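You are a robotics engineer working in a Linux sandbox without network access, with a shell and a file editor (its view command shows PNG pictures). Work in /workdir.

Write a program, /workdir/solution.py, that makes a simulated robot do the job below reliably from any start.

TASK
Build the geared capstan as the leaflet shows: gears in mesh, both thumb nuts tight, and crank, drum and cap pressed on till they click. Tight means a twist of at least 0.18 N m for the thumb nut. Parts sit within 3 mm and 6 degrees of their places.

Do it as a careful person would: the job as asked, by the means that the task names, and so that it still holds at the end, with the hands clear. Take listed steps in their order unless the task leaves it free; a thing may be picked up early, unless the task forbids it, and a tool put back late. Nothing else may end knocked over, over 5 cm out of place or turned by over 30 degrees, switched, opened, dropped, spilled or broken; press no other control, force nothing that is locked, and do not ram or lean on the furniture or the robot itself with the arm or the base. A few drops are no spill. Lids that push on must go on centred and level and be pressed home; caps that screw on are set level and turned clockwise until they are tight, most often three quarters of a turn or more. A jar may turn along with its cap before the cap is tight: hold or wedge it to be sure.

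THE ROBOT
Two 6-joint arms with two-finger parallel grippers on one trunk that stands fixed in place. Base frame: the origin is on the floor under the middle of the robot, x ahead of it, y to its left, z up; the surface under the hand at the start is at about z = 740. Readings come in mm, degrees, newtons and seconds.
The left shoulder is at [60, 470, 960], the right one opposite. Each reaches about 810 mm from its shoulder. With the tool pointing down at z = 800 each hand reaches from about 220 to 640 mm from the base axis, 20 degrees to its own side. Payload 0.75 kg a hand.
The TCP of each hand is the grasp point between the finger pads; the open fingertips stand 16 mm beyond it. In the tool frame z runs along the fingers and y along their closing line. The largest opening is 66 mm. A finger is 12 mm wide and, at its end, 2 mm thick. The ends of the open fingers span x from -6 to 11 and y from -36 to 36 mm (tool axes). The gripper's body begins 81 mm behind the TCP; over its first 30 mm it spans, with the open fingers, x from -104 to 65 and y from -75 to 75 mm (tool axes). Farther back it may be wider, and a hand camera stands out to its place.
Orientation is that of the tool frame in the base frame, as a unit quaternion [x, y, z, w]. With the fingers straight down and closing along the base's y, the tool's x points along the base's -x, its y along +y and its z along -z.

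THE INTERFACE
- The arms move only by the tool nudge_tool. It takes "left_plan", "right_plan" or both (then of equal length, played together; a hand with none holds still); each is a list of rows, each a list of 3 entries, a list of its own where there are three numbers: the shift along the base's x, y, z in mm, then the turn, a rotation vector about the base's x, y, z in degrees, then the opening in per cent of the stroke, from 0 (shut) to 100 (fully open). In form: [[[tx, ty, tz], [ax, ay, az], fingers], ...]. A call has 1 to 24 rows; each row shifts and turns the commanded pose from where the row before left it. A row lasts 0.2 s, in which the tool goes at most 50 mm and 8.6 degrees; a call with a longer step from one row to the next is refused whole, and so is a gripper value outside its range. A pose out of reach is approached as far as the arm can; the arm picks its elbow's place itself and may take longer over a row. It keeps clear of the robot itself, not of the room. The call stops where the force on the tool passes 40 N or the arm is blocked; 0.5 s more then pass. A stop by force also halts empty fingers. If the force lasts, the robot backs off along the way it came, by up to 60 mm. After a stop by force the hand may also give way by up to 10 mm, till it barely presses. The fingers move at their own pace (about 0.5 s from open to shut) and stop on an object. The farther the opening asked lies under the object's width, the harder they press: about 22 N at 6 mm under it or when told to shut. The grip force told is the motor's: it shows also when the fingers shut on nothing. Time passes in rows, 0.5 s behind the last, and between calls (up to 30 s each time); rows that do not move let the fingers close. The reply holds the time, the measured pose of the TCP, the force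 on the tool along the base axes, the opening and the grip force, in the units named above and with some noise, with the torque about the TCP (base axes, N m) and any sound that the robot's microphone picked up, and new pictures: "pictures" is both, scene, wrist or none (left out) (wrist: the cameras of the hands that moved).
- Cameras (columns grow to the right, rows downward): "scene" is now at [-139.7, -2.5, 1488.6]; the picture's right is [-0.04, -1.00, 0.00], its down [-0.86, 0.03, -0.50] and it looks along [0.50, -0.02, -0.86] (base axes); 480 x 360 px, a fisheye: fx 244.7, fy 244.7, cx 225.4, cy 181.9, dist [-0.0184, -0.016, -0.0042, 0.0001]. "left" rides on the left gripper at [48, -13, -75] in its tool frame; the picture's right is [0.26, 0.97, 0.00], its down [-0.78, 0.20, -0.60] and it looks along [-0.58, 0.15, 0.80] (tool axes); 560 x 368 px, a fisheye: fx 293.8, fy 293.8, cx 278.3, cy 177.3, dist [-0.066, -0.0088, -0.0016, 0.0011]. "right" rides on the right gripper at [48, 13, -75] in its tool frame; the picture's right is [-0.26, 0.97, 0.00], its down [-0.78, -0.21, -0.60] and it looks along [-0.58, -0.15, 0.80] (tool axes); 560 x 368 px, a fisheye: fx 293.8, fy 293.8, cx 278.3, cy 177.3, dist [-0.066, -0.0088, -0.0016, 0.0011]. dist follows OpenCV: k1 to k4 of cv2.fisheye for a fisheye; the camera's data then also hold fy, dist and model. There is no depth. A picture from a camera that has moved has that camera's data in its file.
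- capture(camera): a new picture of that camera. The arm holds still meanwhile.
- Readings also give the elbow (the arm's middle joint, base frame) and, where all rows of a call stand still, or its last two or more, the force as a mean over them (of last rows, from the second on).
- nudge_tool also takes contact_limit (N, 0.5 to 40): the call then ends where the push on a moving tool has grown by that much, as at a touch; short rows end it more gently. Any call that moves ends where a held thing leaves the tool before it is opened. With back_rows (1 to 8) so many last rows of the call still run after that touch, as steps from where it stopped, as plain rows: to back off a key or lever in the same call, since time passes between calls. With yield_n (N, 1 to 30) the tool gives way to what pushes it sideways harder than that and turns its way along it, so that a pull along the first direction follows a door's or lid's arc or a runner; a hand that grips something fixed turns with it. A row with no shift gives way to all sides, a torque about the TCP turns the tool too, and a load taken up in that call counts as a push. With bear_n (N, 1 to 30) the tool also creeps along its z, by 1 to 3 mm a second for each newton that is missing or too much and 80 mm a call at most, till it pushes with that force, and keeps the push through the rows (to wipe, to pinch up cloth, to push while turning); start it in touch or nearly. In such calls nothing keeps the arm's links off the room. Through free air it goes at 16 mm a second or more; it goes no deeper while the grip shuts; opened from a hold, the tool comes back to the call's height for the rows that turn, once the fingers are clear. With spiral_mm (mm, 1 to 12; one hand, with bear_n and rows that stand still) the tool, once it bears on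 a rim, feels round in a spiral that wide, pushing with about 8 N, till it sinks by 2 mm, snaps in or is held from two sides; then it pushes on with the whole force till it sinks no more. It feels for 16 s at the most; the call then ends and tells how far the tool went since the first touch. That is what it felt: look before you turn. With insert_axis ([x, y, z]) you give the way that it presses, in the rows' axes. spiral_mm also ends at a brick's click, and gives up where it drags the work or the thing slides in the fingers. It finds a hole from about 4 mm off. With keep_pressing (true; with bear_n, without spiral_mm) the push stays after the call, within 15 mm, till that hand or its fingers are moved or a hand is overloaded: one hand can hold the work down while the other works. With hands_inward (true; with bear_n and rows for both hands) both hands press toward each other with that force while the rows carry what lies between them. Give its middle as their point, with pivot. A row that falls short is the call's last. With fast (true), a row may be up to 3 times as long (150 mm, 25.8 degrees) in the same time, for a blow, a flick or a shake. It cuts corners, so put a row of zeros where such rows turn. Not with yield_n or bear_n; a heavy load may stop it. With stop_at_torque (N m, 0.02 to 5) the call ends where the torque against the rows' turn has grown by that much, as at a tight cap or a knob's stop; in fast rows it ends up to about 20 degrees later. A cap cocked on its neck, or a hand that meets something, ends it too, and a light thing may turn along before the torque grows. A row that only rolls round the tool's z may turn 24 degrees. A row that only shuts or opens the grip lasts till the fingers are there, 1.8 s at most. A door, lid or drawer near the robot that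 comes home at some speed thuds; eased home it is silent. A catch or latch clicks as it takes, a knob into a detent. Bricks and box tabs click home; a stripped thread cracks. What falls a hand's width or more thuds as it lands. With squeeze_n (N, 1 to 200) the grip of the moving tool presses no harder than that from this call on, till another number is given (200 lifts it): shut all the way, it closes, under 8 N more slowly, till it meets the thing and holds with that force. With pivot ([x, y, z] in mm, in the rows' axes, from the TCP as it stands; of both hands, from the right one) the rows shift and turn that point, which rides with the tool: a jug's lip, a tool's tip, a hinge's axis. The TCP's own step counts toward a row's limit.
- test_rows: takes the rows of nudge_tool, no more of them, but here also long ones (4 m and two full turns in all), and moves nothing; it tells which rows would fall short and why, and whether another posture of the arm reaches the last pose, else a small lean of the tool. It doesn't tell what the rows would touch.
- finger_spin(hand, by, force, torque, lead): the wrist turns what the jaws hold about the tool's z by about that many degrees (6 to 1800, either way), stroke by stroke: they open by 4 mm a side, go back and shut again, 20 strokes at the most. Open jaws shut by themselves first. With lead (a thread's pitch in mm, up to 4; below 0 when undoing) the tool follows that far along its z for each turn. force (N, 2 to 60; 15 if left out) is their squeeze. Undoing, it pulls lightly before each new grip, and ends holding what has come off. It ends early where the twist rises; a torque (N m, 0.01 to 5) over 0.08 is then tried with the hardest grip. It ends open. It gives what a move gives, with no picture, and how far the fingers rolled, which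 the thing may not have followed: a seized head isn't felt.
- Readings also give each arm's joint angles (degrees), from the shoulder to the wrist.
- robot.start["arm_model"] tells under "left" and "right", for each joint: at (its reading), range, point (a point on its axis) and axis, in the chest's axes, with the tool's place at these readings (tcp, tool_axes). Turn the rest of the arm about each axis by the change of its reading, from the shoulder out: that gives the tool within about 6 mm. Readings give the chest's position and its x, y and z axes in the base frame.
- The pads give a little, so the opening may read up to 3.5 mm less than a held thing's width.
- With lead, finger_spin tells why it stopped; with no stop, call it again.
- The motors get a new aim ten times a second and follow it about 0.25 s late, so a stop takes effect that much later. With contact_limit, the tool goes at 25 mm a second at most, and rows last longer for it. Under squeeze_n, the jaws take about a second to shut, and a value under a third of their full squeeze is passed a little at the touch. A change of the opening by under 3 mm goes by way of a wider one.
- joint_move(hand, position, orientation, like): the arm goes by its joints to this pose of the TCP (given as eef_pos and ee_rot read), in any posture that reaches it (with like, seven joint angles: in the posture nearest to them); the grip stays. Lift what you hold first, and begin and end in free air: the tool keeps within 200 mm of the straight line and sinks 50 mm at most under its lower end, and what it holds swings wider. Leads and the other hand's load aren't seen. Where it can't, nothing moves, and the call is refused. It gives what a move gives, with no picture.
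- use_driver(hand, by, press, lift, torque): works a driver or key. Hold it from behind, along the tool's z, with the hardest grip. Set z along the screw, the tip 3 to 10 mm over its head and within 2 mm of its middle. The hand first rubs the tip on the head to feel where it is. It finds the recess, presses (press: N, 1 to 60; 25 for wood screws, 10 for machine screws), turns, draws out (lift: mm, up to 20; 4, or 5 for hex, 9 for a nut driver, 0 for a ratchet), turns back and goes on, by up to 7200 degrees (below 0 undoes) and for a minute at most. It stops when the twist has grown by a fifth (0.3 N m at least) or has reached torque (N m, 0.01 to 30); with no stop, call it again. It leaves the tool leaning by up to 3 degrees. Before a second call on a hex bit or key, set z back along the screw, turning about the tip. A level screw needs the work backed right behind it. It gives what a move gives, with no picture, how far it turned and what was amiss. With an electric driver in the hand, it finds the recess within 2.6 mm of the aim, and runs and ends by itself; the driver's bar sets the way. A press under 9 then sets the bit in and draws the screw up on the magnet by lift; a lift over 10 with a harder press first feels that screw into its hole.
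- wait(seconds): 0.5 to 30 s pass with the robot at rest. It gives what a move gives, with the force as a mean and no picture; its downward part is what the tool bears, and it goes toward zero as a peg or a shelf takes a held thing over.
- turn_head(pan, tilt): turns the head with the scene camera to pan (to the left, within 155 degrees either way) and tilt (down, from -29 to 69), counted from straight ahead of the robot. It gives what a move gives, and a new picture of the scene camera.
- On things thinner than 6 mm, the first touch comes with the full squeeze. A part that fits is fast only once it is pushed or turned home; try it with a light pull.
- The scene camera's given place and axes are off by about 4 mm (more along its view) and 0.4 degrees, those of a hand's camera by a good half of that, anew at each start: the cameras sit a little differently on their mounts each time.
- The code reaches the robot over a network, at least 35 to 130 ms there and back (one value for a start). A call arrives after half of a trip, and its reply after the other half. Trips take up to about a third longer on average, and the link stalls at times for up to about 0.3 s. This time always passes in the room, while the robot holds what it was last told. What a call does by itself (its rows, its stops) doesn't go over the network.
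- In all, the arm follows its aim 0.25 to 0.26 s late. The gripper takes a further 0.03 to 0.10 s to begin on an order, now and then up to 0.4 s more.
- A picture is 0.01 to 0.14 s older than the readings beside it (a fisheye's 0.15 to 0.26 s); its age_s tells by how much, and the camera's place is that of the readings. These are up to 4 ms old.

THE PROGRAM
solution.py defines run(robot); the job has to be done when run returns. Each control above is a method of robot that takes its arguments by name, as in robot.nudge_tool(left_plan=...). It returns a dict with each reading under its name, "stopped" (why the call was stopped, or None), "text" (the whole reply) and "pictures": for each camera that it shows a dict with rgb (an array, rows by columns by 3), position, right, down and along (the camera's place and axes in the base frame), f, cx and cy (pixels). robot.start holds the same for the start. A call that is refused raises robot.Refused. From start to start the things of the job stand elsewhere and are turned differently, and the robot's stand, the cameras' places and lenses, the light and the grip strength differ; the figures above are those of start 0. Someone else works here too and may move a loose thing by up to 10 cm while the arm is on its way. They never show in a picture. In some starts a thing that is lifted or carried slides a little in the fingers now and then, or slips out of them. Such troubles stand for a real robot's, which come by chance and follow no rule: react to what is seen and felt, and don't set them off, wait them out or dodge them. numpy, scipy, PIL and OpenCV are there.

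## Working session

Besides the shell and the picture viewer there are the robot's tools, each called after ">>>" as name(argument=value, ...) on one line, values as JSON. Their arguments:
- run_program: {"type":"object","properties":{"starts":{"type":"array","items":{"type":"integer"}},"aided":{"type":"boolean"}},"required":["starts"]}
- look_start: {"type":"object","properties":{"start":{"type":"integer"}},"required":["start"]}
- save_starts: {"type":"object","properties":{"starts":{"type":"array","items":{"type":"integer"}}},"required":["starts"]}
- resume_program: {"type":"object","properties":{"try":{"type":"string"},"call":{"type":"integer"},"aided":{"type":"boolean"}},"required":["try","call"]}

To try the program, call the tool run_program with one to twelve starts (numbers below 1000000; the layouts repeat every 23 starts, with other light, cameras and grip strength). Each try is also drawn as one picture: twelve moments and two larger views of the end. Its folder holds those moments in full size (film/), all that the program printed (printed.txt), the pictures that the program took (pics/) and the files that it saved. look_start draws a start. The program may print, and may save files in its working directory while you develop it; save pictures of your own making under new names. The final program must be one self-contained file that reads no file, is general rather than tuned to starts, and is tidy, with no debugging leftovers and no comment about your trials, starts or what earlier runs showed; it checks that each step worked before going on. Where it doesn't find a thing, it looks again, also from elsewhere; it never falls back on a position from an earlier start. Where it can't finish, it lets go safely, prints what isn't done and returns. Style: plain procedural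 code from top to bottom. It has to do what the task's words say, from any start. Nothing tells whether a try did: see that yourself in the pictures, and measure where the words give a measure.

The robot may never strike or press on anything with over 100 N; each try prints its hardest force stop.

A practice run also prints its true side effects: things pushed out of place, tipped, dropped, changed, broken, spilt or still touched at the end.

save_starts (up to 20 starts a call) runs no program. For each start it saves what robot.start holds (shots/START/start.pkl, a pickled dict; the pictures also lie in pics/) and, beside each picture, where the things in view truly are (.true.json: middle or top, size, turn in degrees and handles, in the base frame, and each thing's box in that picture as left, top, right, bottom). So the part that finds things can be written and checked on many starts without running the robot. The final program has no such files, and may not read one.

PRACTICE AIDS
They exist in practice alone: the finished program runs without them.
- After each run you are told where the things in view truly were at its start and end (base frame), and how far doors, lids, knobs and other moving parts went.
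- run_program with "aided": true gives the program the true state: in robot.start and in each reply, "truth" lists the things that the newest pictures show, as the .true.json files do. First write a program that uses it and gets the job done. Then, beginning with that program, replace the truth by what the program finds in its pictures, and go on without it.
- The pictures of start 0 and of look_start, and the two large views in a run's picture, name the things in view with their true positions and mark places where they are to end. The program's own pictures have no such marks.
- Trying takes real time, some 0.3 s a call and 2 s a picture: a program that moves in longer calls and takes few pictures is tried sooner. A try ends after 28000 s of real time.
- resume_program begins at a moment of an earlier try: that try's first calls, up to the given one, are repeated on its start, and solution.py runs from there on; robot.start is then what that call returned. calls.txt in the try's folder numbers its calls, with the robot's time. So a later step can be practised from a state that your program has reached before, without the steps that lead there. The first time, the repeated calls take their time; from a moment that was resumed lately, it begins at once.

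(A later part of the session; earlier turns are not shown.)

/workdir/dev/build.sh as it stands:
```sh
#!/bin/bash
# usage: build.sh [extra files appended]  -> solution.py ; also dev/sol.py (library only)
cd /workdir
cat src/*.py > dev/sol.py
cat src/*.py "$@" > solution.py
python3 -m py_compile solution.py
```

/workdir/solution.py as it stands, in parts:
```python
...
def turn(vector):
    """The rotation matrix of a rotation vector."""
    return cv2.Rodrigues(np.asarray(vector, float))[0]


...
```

>>> run_program(starts=[2082,2083,2084,2085,2086,2087,2088,2089,2090,2091,2092])

```text
start 2082: the program ran to its end; ended at 1226 s after 715 calls; force stops 0; side effects: none; picture: runs/056_start2082/film.png
truly, at the start (base frame, mm): drive pinion middle [405.0, 324.0, 766.0], turned 120.0 degrees; double gear middle [342.0, 482.0, 750.0], turned 79.0 degrees; double gear middle [522.0, -232.0, 750.0], turned 74.0 degrees; output gear middle [606.0, 119.0, 755.0], turned 105.0 degrees; long spacer middle [595.0, 469.0, 751.0], turned 0.0 degrees; bridge pillar middle [347.0, 362.0, 757.0], turned 111.0 degrees; bridge pillar middle [368.0, 36.0, 757.0], turned -100.0 degrees; bridge bar middle [320.0, 194.0, 744.0], turned -84.0 degrees; thumb nut middle [348.0, -155.0, 747.0], turned -56.0 degrees; thumb nut middle [365.0, -10.0, 747.0], turned -176.0 degrees; hand crank middle [415.0, -85.0, 754.0], turned 180.0 degrees; capstan drum middle [370.0, -259.0, 763.0], turned -104.0 degrees; drum cap middle [574.0, -31.0, 748.0], turned -4.0 degrees; capstan bedplate middle [445.0, 100.0, 775.0], turned -90.0 degrees; capstan leaflet middle [766.0, 133.0, 873.0], turned -88.0 degrees; launch motor middle [270.0, -361.0, 750.0], turned -96.0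 degrees
truly, at the end (base frame, mm): double gear middle [423.0, 138.0, 762.0], turned -82.0 degrees; double gear middle [416.0, 103.0, 773.0], turned 26.0 degrees; output gear middle [409.0, 67.0, 789.0], turned -12.0 degrees; bridge pillar middle [400.0, 22.0, 769.0], turned 170.0 degrees; bridge bar middle [419.0, 121.0, 790.0], turned -101.0 degrees; thumb nut middle [401.0, 22.0, 802.0], turned -151.0 degrees; thumb nut middle [439.0, 218.0, 802.0], turned 13.0 degrees; hand crank middle [430.0, 173.0, 812.0], turned 100.0 degrees; capstan drum middle [409.0, 67.0, 820.0], turned -160.0 degrees; drum cap middle [409.0, 67.0, 844.0], turned -5.0 degrees; steering servo middle [265.0, -450.0, 753.0], turned -82.0 degrees; launch motor middle [270.0, -361.0, 750.0], turned -96.0 degrees; trim weight middle [345.0, -465.0, 748.0], turned -95.0 degrees; launch battery middle [345.0, -370.0, 750.0], turned -86.0 degrees; deck bollard middle [440.0, -450.0, 750.0], turned -90.0 degrees; deck bollard middle [440.0, -370.0, 750.0], turned -90.0 degrees
The capstan is built.

start 2083: the program ran to its end; ended at 1388 s after 802 calls; force stops 0; side effects: none; picture: runs/056_start2083/film.png
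truly, at the start (base frame, mm): drive pinion middle [554.0, 95.0, 766.0], turned -169.0 degrees; double gear middle [265.0, 190.0, 750.0], turned -146.0 degrees; double gear middle [535.0, -209.0, 750.0], turned -10.0 degrees; output gear middle [392.0, -79.0, 755.0], turned -114.0 degrees; long spacer middle [419.0, 313.0, 751.0], turned -5.0 degrees; bridge pillar middle [525.0, 179.0, 757.0], turned -117.0 degrees; bridge pillar middle [457.0, 349.0, 757.0], turned 6.0 degrees; bridge bar middle [307.0, 9.0, 744.0], turned 91.0 degrees; thumb nut middle [563.0, 47.0, 747.0], turned 177.0 degrees; thumb nut middle [358.0, -156.0, 747.0], turned 94.0 degrees; hand crank middle [548.0, -121.0, 754.0], turned 100.0 degrees; capstan drum middle [361.0, -259.0, 763.0], turned -79.0 degrees; drum cap middle [412.0, -150.0, 748.0], turned -142.0 degrees; capstan bedplate middle [445.0, 100.0, 775.0], turned -90.0 degrees; launch battery middle [345.0, -370.0, 750.0], turned -86.0 degrees; launch motor middle [270.0, -361.0, 750.0], turned -96.0 degrees
truly, at the end (base frame, mm): double gear middle [426.0, 138.0, 762.0], turned 116.0 degrees; double gear middle [419.0, 102.0, 773.0], turned 62.0 degrees; output gear middle [411.0, 67.0, 789.0], turned -36.0 degrees; bridge pillar middle [401.0, 22.0, 769.0], turned 131.0 degrees; bridge bar middle [422.0, 121.0, 790.0], turned 78.0 degrees; thumb nut middle [443.0, 218.0, 802.0], turned 71.0 degrees; thumb nut middle [402.0, 22.0, 802.0], turned 9.0 degrees; hand crank middle [433.0, 173.0, 812.0], turned 17.0 degrees; capstan drum middle [411.0, 67.0, 820.0], turned -129.0 degrees; drum cap middle [411.0, 67.0, 844.0], turned 159.0 degrees; steering servo middle [265.0, -450.0, 753.0], turned -82.0 degrees; launch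 motor middle [270.0, -361.0, 750.0], turned -96.0 degrees; trim weight middle [345.0, -465.0, 748.0], turned -95.0 degrees; launch battery middle [345.0, -370.0, 750.0], turned -86.0 degrees; deck bollard middle [440.0, -450.0, 750.0], turned -90.0 degrees; deck bollard middle [440.0, -370.0, 750.0], turned -90.0 degrees
The capstan is built.

start 2084: the program ran to its end; ended at 1392 s after 827 calls; force stops 0; side effects: none; picture: runs/056_start2084/film.png
truly, at the start (base frame, mm): drive pinion middle [594.0, 349.0, 766.0], turned -159.0 degrees; double gear middle [556.0, 164.0, 750.0], turned -29.0 degrees; double gear middle [598.0, -313.0, 750.0], turned -55.0 degrees; output gear middle [490.0, -275.0, 755.0], turned -77.0 degrees; short spacer middle [485.0, 294.0, 745.0], turned -26.0 degrees; bridge pillar middle [441.0, 337.0, 757.0], turned -69.0 degrees; bridge pillar middle [510.0, 507.0, 757.0], turned -49.0 degrees; bridge bar middle [305.0, 158.0, 744.0], turned 107.0 degrees; thumb nut middle [346.0, -84.0, 747.0], turned -134.0 degrees; thumb nut middle [385.0, -239.0, 747.0], turned -56.0 degrees; hand crank middle [591.0, -1.0, 754.0], turned -116.0 degrees; capstan drum middle [314.0, -259.0, 763.0], turned -111.0 degrees; drum cap middle [357.0, -162.0, 748.0], turned -34.0 degrees; capstan bedplate middle [445.0, 100.0, 775.0], turned -90.0 degrees; launch battery middle [345.0, -370.0, 750.0], turned -86.0 degrees; launch motor middle [270.0, -361.0, 750.0], turned -96.0 degrees
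truly, at the end (base frame, mm): double gear middle [425.0, 133.0, 762.0], turned -116.0 degrees; double gear middle [417.0, 98.0, 773.0], turned -113.0 degrees; output gear middle [409.0, 63.0, 789.0], turned -95.0 degrees; bridge pillar middle [399.0, 18.0, 769.0], turned 170.0 degrees; bridge bar middle [420.0, 116.0, 790.0], turned 78.0 degrees; thumb nut middle [442.0, 213.0, 802.0], turned -82.0 degrees; thumb nut middle [399.0, 18.0, 802.0], turned -169.0 degrees; hand crank middle [432.0, 168.0, 812.0], turned 66.0 degrees; capstan drum middle [409.0, 63.0, 820.0], turned -153.0 degrees; drum cap middle [409.0, 63.0, 844.0], turned -102.0 degrees; steering servo middle [265.0, -450.0, 753.0], turned -82.0 degrees; launch motor middle [270.0, -361.0, 750.0], turned -96.0 degrees; trim weight middle [345.0, -465.0, 748.0], turned -95.0 degrees; launch battery middle [345.0, -370.0, 750.0], turned -86.0 degrees; deck bollard middle [440.0, -450.0, 750.0], turned -90.0 degrees; deck bollard middle [440.0, -370.0, 750.0], turned -90.0 degrees
Setback: the thumb nut is not where it was.
The capstan is built.

start 2085: the program ran to its end; ended at 1232 s after 694 calls; force stops 0; side effects: none; picture: runs/056_start2085/film.png
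truly, at the start (base frame, mm): drive pinion middle [315.0, 461.0, 766.0], turned -87.0 degrees; double gear middle [546.0, 259.0, 750.0], turned 171.0 degrees; double gear middle [263.0, -55.0, 750.0], turned -26.0 degrees; output gear middle [547.0, 129.0, 755.0], turned -167.0 degrees; short spacer middle [362.0, 59.0, 745.0], turned 15.0 degrees; long spacer middle [480.0, 280.0, 751.0], turned 135.0 degrees; bridge pillar middle [440.0, 327.0, 757.0], turned 57.0 degrees; bridge pillar middle [505.0, 353.0, 757.0], turned 33.0 degrees; bridge bar middle [297.0, 190.0, 744.0], turned -90.0 degrees; thumb nut middle [657.0, -217.0, 747.0], turned 94.0 degrees; hand crank middle [519.0, -146.0, 754.0], turned 95.0 degrees; capstan drum middle [447.0, -230.0, 763.0], turned -106.0 degrees; drum cap middle [366.0, -247.0, 748.0], turned 170.0 degrees; capstan bedplate middle [445.0, 100.0, 775.0], turned -90.0 degrees; launch battery middle [345.0, -370.0, 750.0], turned -86.0 degrees; launch motor middle [270.0, -361.0, 750.0], turned -96.0 degrees
truly, at the end (base frame, mm): double gear middle [423.0, 134.0, 762.0], turned 66.0 degrees; double gear middle [417.0, 99.0, 773.0], turned -156.0 degrees; output gear middle [411.0, 63.0, 789.0], turned 110.0 degrees; bridge pillar middle [403.0, 18.0, 769.0], turned -113.0 degrees; bridge bar middle [420.0, 117.0, 790.0], turned -100.0 degrees; thumb nut middle [403.0, 18.0, 802.0], turned 26.0 degrees; thumb nut middle [437.0, 215.0, 802.0], turned 63.0 degrees; hand crank middle [429.0, 170.0, 812.0], turned 54.0 degrees; capstan drum middle [411.0, 63.0, 820.0], turned -137.0 degrees; drum cap middle [411.0, 63.0, 844.0], turned 35.0 degrees; steering servo middle [265.0, -450.0, 753.0], turned -82.0 degrees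; launch motor middle [270.0, -361.0, 750.0], turned -96.0 degrees; trim weight middle [345.0, -465.0, 748.0], turned -95.0 degrees; launch battery middle [345.0, -370.0, 750.0], turned -86.0 degrees; deck bollard middle [440.0, -450.0, 750.0], turned -90.0 degrees; deck bollard middle [440.0, -370.0, 750.0], turned -90.0 degrees
The capstan is built.

start 2086: the program ran to its end; ended at 1292 s after 729 calls; force stops 0; side effects: none; picture: runs/056_start2086/film.png
truly, at the start (base frame, mm): drive pinion middle [386.0, 273.0, 766.0], turned -55.0 degrees; double gear middle [298.0, 458.0, 750.0], turned -129.0 degrees; double gear middle [422.0, -137.0, 750.0], turned 66.0 degrees; output gear middle [598.0, -203.0, 755.0], turned 85.0 degrees; short spacer middle [251.0, 340.0, 745.0], turned -56.0 degrees; long spacer middle [594.0, 287.0, 751.0], turned 152.0 degrees; bridge pillar middle [452.0, 388.0, 757.0], turned 136.0 degrees; bridge pillar middle [371.0, 178.0, 757.0], turned 89.0 degrees; bridge bar middle [252.0, 87.0, 744.0], turned -96.0 degrees; thumb nut middle [320.0, -5.0, 747.0], turned -115.0 degrees; hand crank middle [564.0, 111.0, 754.0], turned 134.0 degrees; capstan drum middle [333.0, -84.0, 763.0], turned -122.0 degrees; drum cap middle [540.0, -24.0, 748.0], turned -20.0 degrees; capstan bedplate middle [445.0, 100.0, 775.0], turned -90.0 degrees; launch battery middle [345.0, -370.0, 750.0], turned -86.0 degrees; launch motor middle [270.0, -361.0, 750.0], turned -96.0 degrees
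truly, at the end (base frame, mm): drive pinion middle [431.0, 169.0, 778.0], turned -171.0 degrees; double gear middle [424.0, 134.0, 762.0], turned 99.0 degrees; double gear middle [418.0, 99.0, 773.0], turned 9.0 degrees; output gear middle [411.0, 63.0, 789.0], turned 40.0 degrees; bridge pillar middle [402.0, 18.0, 769.0], turned -1.0 degrees; bridge bar middle [421.0, 116.0, 790.0], turned -101.0 degrees; thumb nut middle [402.0, 18.0, 802.0], turned -7.0 degrees; thumb nut middle [440.0, 215.0, 802.0], turned 150.0 degrees; hand crank middle [431.0, 169.0, 812.0], turned 69.0 degrees; capstan drum middle [411.0, 63.0, 820.0], turned 172.0 degrees; drum cap middle [411.0, 63.0, 844.0], turned -55.0 degrees; steering servo middle [265.0, -450.0, 753.0], turned -82.0 degrees; launch motor middle [270.0, -361.0, 750.0], turned -96.0 degrees; trim weight middle [345.0, -465.0, 748.0], turned -95.0 degrees; launch battery middle [345.0, -370.0, 750.0], turned -86.0 degrees; deck bollard middle [440.0, -450.0, 750.0], turned -90.0 degrees
Setback: the output gear is not where it was.
The capstan is built.

start 2087: the program ran to its end; ended at 1357 s after 766 calls; force stops 0; side effects: none; picture: runs/056_start2087/film.png
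truly, at the start (base frame, mm): drive pinion middle [518.0, -84.0, 766.0], turned -165.0 degrees; double gear middle [574.0, 338.0, 750.0], turned -24.0 degrees; double gear middle [353.0, -84.0, 750.0], turned -138.0 degrees; output gear middle [568.0, -229.0, 755.0], turned 105.0 degrees; short spacer middle [426.0, 434.0, 745.0], turned 62.0 degrees; bridge pillar middle [264.0, 246.0, 757.0], turned 118.0 degrees; bridge bar middle [316.0, 106.0, 744.0], turned -119.0 degrees; thumb nut middle [284.0, -129.0, 747.0], turned -161.0 degrees; thumb nut middle [451.0, -157.0, 747.0], turned 142.0 degrees; hand crank middle [466.0, -262.0, 754.0], turned -142.0 degrees; capstan drum middle [529.0, -158.0, 763.0], turned -175.0 degrees; drum cap middle [396.0, -301.0, 748.0], turned -167.0 degrees; launch battery middle [345.0, -370.0, 750.0], turned -86.0 degrees; deck bollard middle [440.0, -370.0, 750.0], turned -90.0 degrees; launch motor middle [270.0, -361.0, 750.0], turned -96.0 degrees; capstan bedplate middle [445.0, 100.0, 775.0], turned -90.0 degrees
truly, at the end (base frame, mm): drive pinion middle [434.0, 175.0, 778.0], turned 126.0 degrees; double gear middle [428.0, 139.0, 762.0], turned -138.0 degrees; double gear middle [422.0, 104.0, 773.0], turned 39.0 degrees; output gear middle [417.0, 68.0, 789.0], turned -61.0 degrees; bridge pillar middle [409.0, 23.0, 769.0], turned -10.0 degrees; bridge bar middle [425.0, 121.0, 790.0], turned 81.0 degrees; thumb nut middle [441.0, 220.0, 802.0], turned 108.0 degrees; thumb nut middle [410.0, 22.0, 802.0], turned 61.0 degrees; hand crank middle [434.0, 175.0, 812.0], turned -177.0 degrees; capstan drum middle [417.0, 68.0, 820.0], turned 130.0 degrees; drum cap middle [417.0, 68.0, 844.0], turned 128.0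 degrees; steering servo middle [265.0, -450.0, 753.0], turned -82.0 degrees; launch motor middle [270.0, -361.0, 750.0], turned -96.0 degrees; trim weight middle [345.0, -465.0, 748.0], turned -95.0 degrees; launch battery middle [345.0, -370.0, 750.0], turned -86.0 degrees; deck bollard middle [440.0, -450.0, 750.0], turned -90.0 degrees
The capstan is built.

start 2088: the program ran to its end; ended at 1323 s after 795 calls; force stops 0; side effects: none; picture: runs/056_start2088/film.png
truly, at the start (base frame, mm): drive pinion middle [461.0, 467.0, 766.0], turned -101.0 degrees; double gear middle [594.0, 51.0, 750.0], turned -129.0 degrees; double gear middle [442.0, -120.0, 750.0], turned 108.0 degrees; output gear middle [608.0, 168.0, 755.0], turned 1.0 degrees; short spacer middle [502.0, 0.0, 745.0], turned -117.0 degrees; long spacer middle [291.0, 147.0, 751.0], turned -100.0 degrees; bridge pillar middle [287.0, 417.0, 757.0], turned 76.0 degrees; bridge pillar middle [489.0, 355.0, 757.0], turned 104.0 degrees; bridge bar middle [352.0, 123.0, 744.0], turned -88.0 degrees; thumb nut middle [467.0, -186.0, 747.0], turned -70.0 degrees; thumb nut middle [440.0, -42.0, 747.0], turned 98.0 degrees; hand crank middle [529.0, -156.0, 754.0], turned 89.0 degrees; capstan drum middle [545.0, -262.0, 763.0], turned -160.0 degrees; drum cap middle [323.0, -48.0, 748.0], turned 169.0 degrees; capstan bedplate middle [495.0, 150.0, 775.0], turned -90.0 degrees; launch motor middle [320.0, -311.0, 750.0], turned -96.0 degrees
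truly, at the end (base frame, mm): double gear middle [475.0, 177.0, 762.0], turned -170.0 degrees; double gear middle [468.0, 141.0, 773.0], turned 39.0 degrees; output gear middle [461.0, 106.0, 789.0], turned -111.0 degrees; bridge pillar middle [452.0, 61.0, 769.0], turned -27.0 degrees; bridge bar middle [472.0, 160.0, 790.0], turned -101.0 degrees; thumb nut middle [452.0, 61.0, 802.0], turned 149.0 degrees; thumb nut middle [491.0, 257.0, 802.0], turned -5.0 degrees; hand crank middle [482.0, 212.0, 812.0], turned 51.0 degrees; capstan drum middle [461.0, 106.0, 820.0], turned 48.0 degrees; drum cap middle [461.0, 106.0, 844.0], turned 116.0 degrees; steering servo middle [315.0, -400.0, 753.0], turned -82.0 degrees; trim weight middle [395.0, -415.0, 748.0], turned -95.0 degrees; launch motor middle [320.0, -311.0, 750.0], turned -96.0 degrees; main deck middle [345.0, -585.0, 758.0], turned -88.0 degrees; launch battery middle [395.0, -320.0, 750.0], turned -86.0 degrees; deck bollard middle [490.0, -400.0, 750.0], turned -90.0 degrees
The capstan is built.

start 2089: the program ran to its end; ended at 1310 s after 754 calls; force stops 0; side effects: none; picture: runs/056_start2089/film.png
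truly, at the start (base frame, mm): drive pinion middle [606.0, 60.0, 766.0], turned -40.0 degrees; double gear middle [323.0, 493.0, 750.0], turned 48.0 degrees; double gear middle [513.0, -163.0, 750.0], turned 58.0 degrees; output gear middle [397.0, -271.0, 755.0], turned 144.0 degrees; short spacer middle [510.0, 293.0, 745.0], turned -82.0 degrees; long spacer middle [386.0, 75.0, 751.0], turned 35.0 degrees; bridge pillar middle [595.0, 287.0, 757.0], turned -129.0 degrees; bridge pillar middle [423.0, 26.0, 757.0], turned 66.0 degrees; bridge bar middle [355.0, 227.0, 744.0], turned 72.0 degrees; thumb nut middle [312.0, 49.0, 747.0], turned 111.0 degrees; thumb nut middle [338.0, -78.0, 747.0], turned -24.0 degrees; hand crank middle [524.0, -313.0, 754.0], turned -81.0 degrees; capstan drum middle [415.0, -174.0, 763.0], turned -99.0 degrees; drum cap middle [310.0, -246.0, 748.0], turned -160.0 degrees; launch battery middle [395.0, -370.0, 750.0], turned -86.0 degrees; launch motor middle [321.0, -360.0, 750.0], turned -96.0 degrees
truly, at the end (base frame, mm): double gear middle [457.0, 134.0, 762.0], turned -129.0 degrees; double gear middle [445.0, 100.0, 773.0], turned -23.0 degrees; output gear middle [433.0, 66.0, 789.0], turned 40.0 degrees; bridge pillar middle [416.0, 23.0, 769.0], turned 80.0 degrees; bridge bar middle [451.0, 117.0, 790.0], turned -110.0 degrees; thumb nut middle [485.0, 211.0, 802.0], turned -3.0 degrees; thumb nut middle [417.0, 23.0, 802.0], turned -127.0 degrees; hand crank middle [469.0, 167.0, 812.0], turned 178.0 degrees; capstan drum middle [433.0, 66.0, 820.0], turned -160.0 degrees; drum cap middle [433.0, 66.0, 844.0], turned 149.0 degrees; steering servo middle [315.0, -450.0, 753.0], turned -82.0 degrees; launch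 motor middle [321.0, -360.0, 750.0], turned -96.0 degrees; trim weight middle [395.0, -465.0, 748.0], turned -95.0 degrees; launch battery middle [395.0, -370.0, 750.0], turned -86.0 degrees; main deck middle [345.0, -635.0, 758.0], turned -88.0 degrees; deck bollard middle [490.0, -450.0, 750.0], turned -90.0 degrees
The capstan is built.

start 2090: the program ran to its end; ended at 1317 s after 744 calls; force stops 0; side effects: none; picture: runs/056_start2090/film.png
truly, at the start (base frame, mm): drive pinion middle [482.0, 392.0, 766.0], turned 161.0 degrees; double gear middle [531.0, 296.0, 750.0], turned -19.0 degrees; double gear middle [480.0, -297.0, 750.0], turned -40.0 degrees; output gear middle [537.0, -88.0, 755.0], turned -107.0 degrees; short spacer middle [324.0, -91.0, 745.0], turned -65.0 degrees; long spacer middle [318.0, 278.0, 751.0], turned 53.0 degrees; bridge pillar middle [561.0, 361.0, 757.0], turned 127.0 degrees; bridge pillar middle [515.0, 228.0, 757.0], turned 81.0 degrees; bridge bar middle [287.0, 129.0, 744.0], turned 106.0 degrees; thumb nut middle [540.0, 49.0, 747.0], turned -143.0 degrees; thumb nut middle [328.0, -29.0, 747.0], turned -158.0 degrees; hand crank middle [397.0, -231.0, 754.0], turned 172.0 degrees; capstan drum middle [397.0, -168.0, 763.0], turned -59.0 degrees; drum cap middle [432.0, -97.0, 748.0], turned -24.0 degrees; capstan bedplate middle [445.0, 100.0, 775.0], turned -90.0 degrees; launch battery middle [345.0, -370.0, 750.0], turned -86.0 degrees
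truly, at the end (base frame, mm): drive pinion middle [433.0, 171.0, 778.0], turned 35.0 degrees; double gear middle [426.0, 136.0, 762.0], turned -142.0 degrees; double gear middle [419.0, 101.0, 773.0], turned 25.0 degrees; output gear middle [412.0, 65.0, 789.0], turned -60.0 degrees; bridge pillar middle [402.0, 21.0, 769.0], turned -30.0 degrees; bridge bar middle [422.0, 119.0, 790.0], turned 78.0 degrees; thumb nut middle [402.0, 20.0, 802.0], turned 49.0 degrees; thumb nut middle [443.0, 216.0, 802.0], turned -28.0 degrees; hand crank middle [433.0, 171.0, 812.0], turned 145.0 degrees; capstan drum middle [412.0, 65.0, 820.0], turned -126.0 degrees; drum cap middle [412.0, 65.0, 844.0], turned -92.0 degrees; steering servo middle [265.0, -450.0, 753.0], turned -82.0 degrees; launch motor middle [271.0, -360.0, 750.0], turned -96.0 degrees; trim weight middle [345.0, -465.0, 748.0], turned -95.0 degrees; launch battery middle [345.0, -370.0, 750.0], turned -86.0 degrees; deck bollard middle [440.0, -450.0, 750.0], turned -90.0 degrees
Setback: the yellow gear is not where it was.
The capstan is built.

start 2091: the program ran to its end; ended at 1340 s after 755 calls; force stops 0; side effects: none; picture: runs/056_start2091/film.png
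truly, at the start (base frame, mm): drive pinion middle [439.0, 416.0, 766.0], turned -139.0 degrees; double gear middle [638.0, 293.0, 750.0], turned -97.0 degrees; double gear middle [634.0, -34.0, 750.0], turned -173.0 degrees; output gear middle [313.0, -73.0, 755.0], turned 151.0 degrees; short spacer middle [408.0, 3.0, 745.0], turned 122.0 degrees; long spacer middle [350.0, 156.0, 751.0], turned 2.0 degrees; bridge pillar middle [303.0, 281.0, 757.0], turned 81.0 degrees; bridge bar middle [399.0, 184.0, 744.0], turned 91.0 degrees; thumb nut middle [632.0, -253.0, 747.0], turned 5.0 degrees; thumb nut middle [593.0, -153.0, 747.0], turned 82.0 degrees; hand crank middle [499.0, -98.0, 754.0], turned -46.0 degrees; capstan drum middle [400.0, -189.0, 763.0], turned -67.0 degrees; drum cap middle [365.0, 2.0, 748.0], turned 59.0 degrees; capstan bedplate middle [495.0, 150.0, 775.0], turned -90.0 degrees; launch motor middle [320.0, -311.0, 750.0], turned -96.0 degrees; launch battery middle [395.0, -320.0, 750.0], turned -86.0 degrees
truly, at the end (base frame, mm): drive pinion middle [483.0, 215.0, 778.0], turned 63.0 degrees; double gear middle [476.0, 180.0, 762.0], turned 162.0 degrees; double gear middle [467.0, 145.0, 773.0], turned -148.0 degrees; output gear middle [460.0, 110.0, 789.0], turned 88.0 degrees; bridge pillar middle [450.0, 65.0, 769.0], turned 153.0 degrees; bridge bar middle [471.0, 163.0, 790.0], turned 78.0 degrees; thumb nut middle [450.0, 65.0, 802.0], turned -53.0 degrees; thumb nut middle [493.0, 260.0, 802.0], turned 3.0 degrees; hand crank middle [483.0, 215.0, 812.0], turned -110.0 degrees; capstan drum middle [460.0, 110.0, 820.0], turned -120.0 degrees; drum cap middle [460.0, 110.0, 844.0], turned -32.0 degrees; steering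 servo middle [315.0, -400.0, 753.0], turned -82.0 degrees; launch motor middle [320.0, -311.0, 750.0], turned -96.0 degrees; trim weight middle [395.0, -415.0, 748.0], turned -95.0 degrees; main deck middle [345.0, -585.0, 758.0], turned -88.0 degrees; launch battery middle [395.0, -320.0, 750.0], turned -86.0 degrees
The capstan is built.

start 2092: the program ran to its end; ended at 1214 s after 711 calls; force stops 0; side effects: none; picture: runs/056_start2092/film.png
truly, at the start (base frame, mm): drive pinion middle [569.0, 186.0, 766.0], turned 146.0 degrees; double gear middle [369.0, 382.0, 750.0], turned 63.0 degrees; double gear middle [566.0, 49.0, 750.0], turned 160.0 degrees; output gear middle [337.0, 1.0, 755.0], turned 175.0 degrees; long spacer middle [470.0, 350.0, 751.0], turned -120.0 degrees; bridge pillar middle [538.0, 316.0, 757.0], turned -56.0 degrees; bridge pillar middle [520.0, 169.0, 757.0], turned -65.0 degrees; bridge bar middle [308.0, 212.0, 744.0], turned -86.0 degrees; thumb nut middle [544.0, -96.0, 747.0], turned -71.0 degrees; thumb nut middle [298.0, -155.0, 747.0], turned -133.0 degrees; hand crank middle [445.0, -74.0, 754.0], turned 17.0 degrees; capstan drum middle [417.0, -145.0, 763.0], turned -9.0 degrees; drum cap middle [352.0, -230.0, 748.0], turned 106.0 degrees; capstan bedplate middle [445.0, 150.0, 775.0], turned -90.0 degrees; launch battery middle [345.0, -320.0, 750.0], turned -86.0 degrees; launch motor middle [270.0, -311.0, 750.0], turned -96.0 degrees
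truly, at the end (base frame, mm): double gear middle [439.0, 169.0, 762.0], turned -50.0 degrees; double gear middle [436.0, 134.0, 773.0], turned 140.0 degrees; output gear middle [434.0, 98.0, 789.0], turned 102.0 degrees; long spacer middle [434.0, 98.0, 763.0], turned 126.0 degrees; bridge pillar middle [430.0, 52.0, 769.0], turned -168.0 degrees; bridge bar middle [437.0, 152.0, 790.0], turned -94.0 degrees; thumb nut middle [431.0, 52.0, 802.0], turned 180.0 degrees; thumb nut middle [444.0, 251.0, 802.0], turned 160.0 degrees; hand crank middle [441.0, 205.0, 812.0], turned -62.0 degrees; capstan drum middle [434.0, 98.0, 820.0], turned -69.0 degrees; drum cap middle [434.0, 98.0, 844.0], turned 32.0 degrees; steering servo middle [265.0, -400.0, 753.0], turned -82.0 degrees; trim weight middle [345.0, -415.0, 748.0], turned -95.0 degrees; main deck middle [295.0, -585.0, 758.0], turned -88.0 degrees; launch motor middle [270.0, -311.0, 750.0], turned -96.0 degrees; launch battery middle [345.0, -320.0, 750.0], turned -86.0 degrees
The capstan is built.
```

View /workdir/runs/055_start2078/film.png

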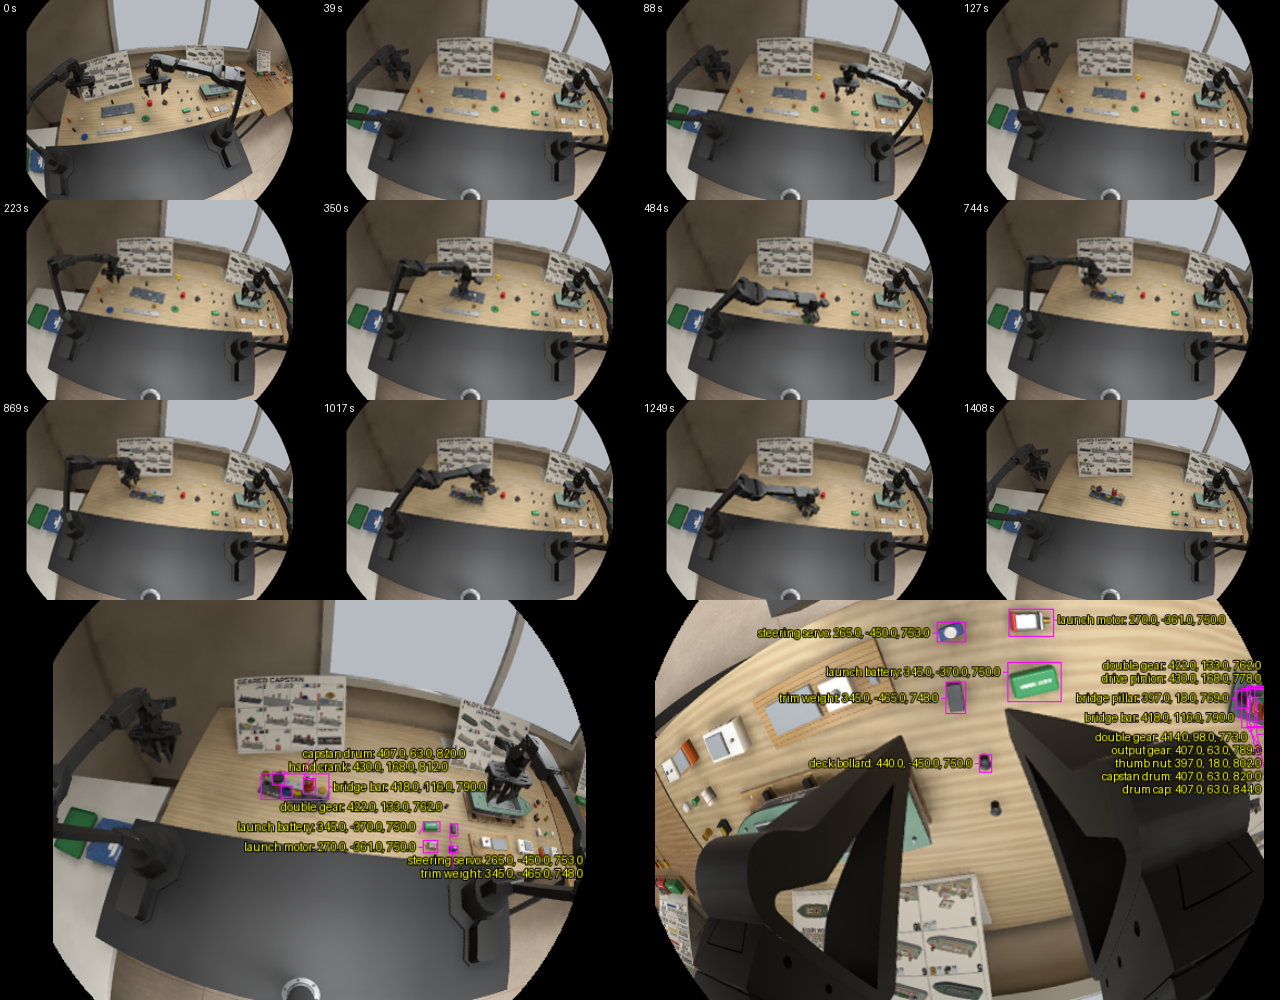

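```bash
cd /workdir; ls runs/056_start2092; head -c 1200 runs/056_start2092/calls.txt; echo; grep -n "torque" runs/056_start2092/calls.txt | tail -22 | cut -c1-260; ls runs/056_start2092/pics | tail -6
```

```text
calls.txt
film
film.png
pics
printed.txt
solution.py
1 2.2 s nudge_tool
2 4.9 s nudge_tool
3 6.3 s turn_head
4 10.3 s nudge_tool
5 11.1 s nudge_tool
6 14.4 s nudge_tool
7 15.1 s nudge_tool
8 18.3 s nudge_tool
9 19.1 s nudge_tool
10 22.4 s nudge_tool
11 23.2 s nudge_tool
12 25.5 s nudge_tool
13 26.3 s nudge_tool
14 29.0 s nudge_tool
15 29.8 s nudge_tool
16 32.5 s nudge_tool
17 33.2 s nudge_tool
18 37.8 s nudge_tool
19 42.2 s nudge_tool
20 43.0 s nudge_tool
21 46.4 s nudge_tool
22 47.2 s nudge_tool
23 50.8 s nudge_tool
24 51.5 s nudge_tool
25 54.8 s nudge_tool
26 55.6 s nudge_tool
27 58.3 s nudge_tool
28 59.0 s nudge_tool
29 62.2 s nudge_tool
30 63.0 s nudge_tool
31 66.4 s nudge_tool
32 67.2 s nudge_tool
33 73.0 s nudge_tool
34 83.1 s nudge_tool
35 83.9 s nudge_tool
36 87.4 s nudge_tool
37 88.2 s nudge_tool
38 90.8 s nudge_tool
39 91.6 s nudge_tool
40 94.1 s nudge_tool
41 94.9 s nudge_tool
42 99.9 s nudge_tool
43 101.8 s nudge_tool
44 102.6 s nudge_tool
45 104.9 s nudge_tool
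46 105.7 s nudge_tool
47 109.2 s nudge_tool
48 110.0 s nudge_tool
49 112.5 s nudge_tool
50 113.3 s nudge_tool
51 115.8 s nudge_tool
52 116.6 s nudge_tool
53 119.2 s nudge_tool
54 119.9 s nudge_tool
55 122.9 s nudge_tool
56 123.6 s nudge_tool
57 126.0 s nudge_tool
5
751_left.json
751_left.png
755_left.json
755_left.png
764_left.json
764_left.png
```

```bash
cd /workdir
cmp solution.py dev/final_055.py && dev/build.sh dev/x_common.py dev/x_full.py; df -h /workdir | tail -1; ls dev/*.py | tr '\n' ' '; cat dev/slips.py
```

```text
/dev/vda        252G   43G   39G  53% /
dev/a.py dev/ba1.py dev/baseline_030.py dev/blk.py dev/cam.py dev/cap1.py dev/cap2.py dev/cap3.py dev/caph.py dev/caph2.py dev/caph3.py dev/capv.py dev/capw.py dev/capx.py dev/col0.py dev/cover.py dev/dv.py dev/ed.py dev/edge0.py dev/exp1.py dev/exp2.py dev/exp3.py dev/exp4.py dev/exp5.py dev/explib.py dev/final.py dev/final_039.py dev/final_051.py dev/final_052.py dev/final_055.py dev/fing0.py dev/fing1.py dev/fing2.py dev/fing3.py dev/fric.py dev/fric2.py dev/fric3.py dev/fric4.py dev/fs.py dev/g1386.py dev/g941.py dev/hid1.py dev/id0.py dev/id1.py dev/id2.py dev/id3.py dev/jt.py dev/kin.py dev/lay.py dev/ld.py dev/lean1.py dev/lean2.py dev/lean3.py dev/lf0.py dev/lf1.py dev/mont.py dev/moved.py dev/mt1.py dev/mt2.py dev/mt3.py dev/nips.py dev/nutc.py dev/nutc2.py dev/nutc3.py dev/nutf.py dev/nutp.py dev/nutr.py dev/nutv.py dev/p932.py dev/pj.py dev/pl.py dev/pl2.py dev/pl3.py dev/pl4.py dev/pl5.py dev/play.py dev/plot.py dev/prof0.py dev/prof1.py dev/prof2.py dev/pv.py dev/q.py dev/reach1.py dev/reach2.py dev/recal.py dev/rp.py dev/sc0.py dev/seat1.py dev/show.py dev/sk.py dev/slab.py dev/slab2.py dev/slides.py dev/slips.py dev/sol.py dev/st0.py dev/stl.py dev/t1.py dev/t2.py dev/t3.py dev/tb0.py dev/tight.py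 dev/tm.py dev/tools_layout.py dev/tr.py dev/x_close.py dev/x_common.py dev/x_curve.py dev/x_curve2.py dev/x_flip.py dev/x_full.py dev/x_ins.py dev/x_j.py dev/x_survey.py dev/x_sv.py dev/x_tq.py dev/zs.py from dv import *
import glob, os, sys, collections
carries = collections.Counter()
for d in sorted(sum((glob.glob('/workdir/runs/' + p) for p in sys.argv[1:]), [])):
    if not os.path.exists(d + '/log.pkl'): continue
    L = load(os.path.basename(d)); prev = [None, None]; t0 = [0, 0]; k = 0
    for i, (t, r) in enumerate(L):
        for a in (0, 1):
            h = r['arms'][a].get('held')
            if h and not prev[a]: carries[h] += 1; t0[a] = L[i - 1][1]['clock']; k += 1
            prev[a] = h
        if 'left the tool' in (r.get('stopped') or ''):
            a = int('right hand' in r['stopped']); s = ('left', 'right')[a]; h = prev[a]
            after = [x for t2, r2 in L[i:i + 12] for x in r2.get('truth') or [] if KIND.get(x['name']) == (h or '').replace('yellow', 'blue') and length(x['centre'][:2] - np.array(r[s + '_eef_pos'][:2])) < 150]
            print(os.path.basename(d), r['n'], 'carry', k, h, s, 'dt %.1f' % (r['clock'] - t0[a]), 'z', r[s + '_eef_pos'][2], 'grip', L[i - 1][1][s + '_grip_force'], r['stopped'][:18], r.get('heard'), [(x['centre'], x['tilt']) for x in after[-1:]])
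print(carries)
```

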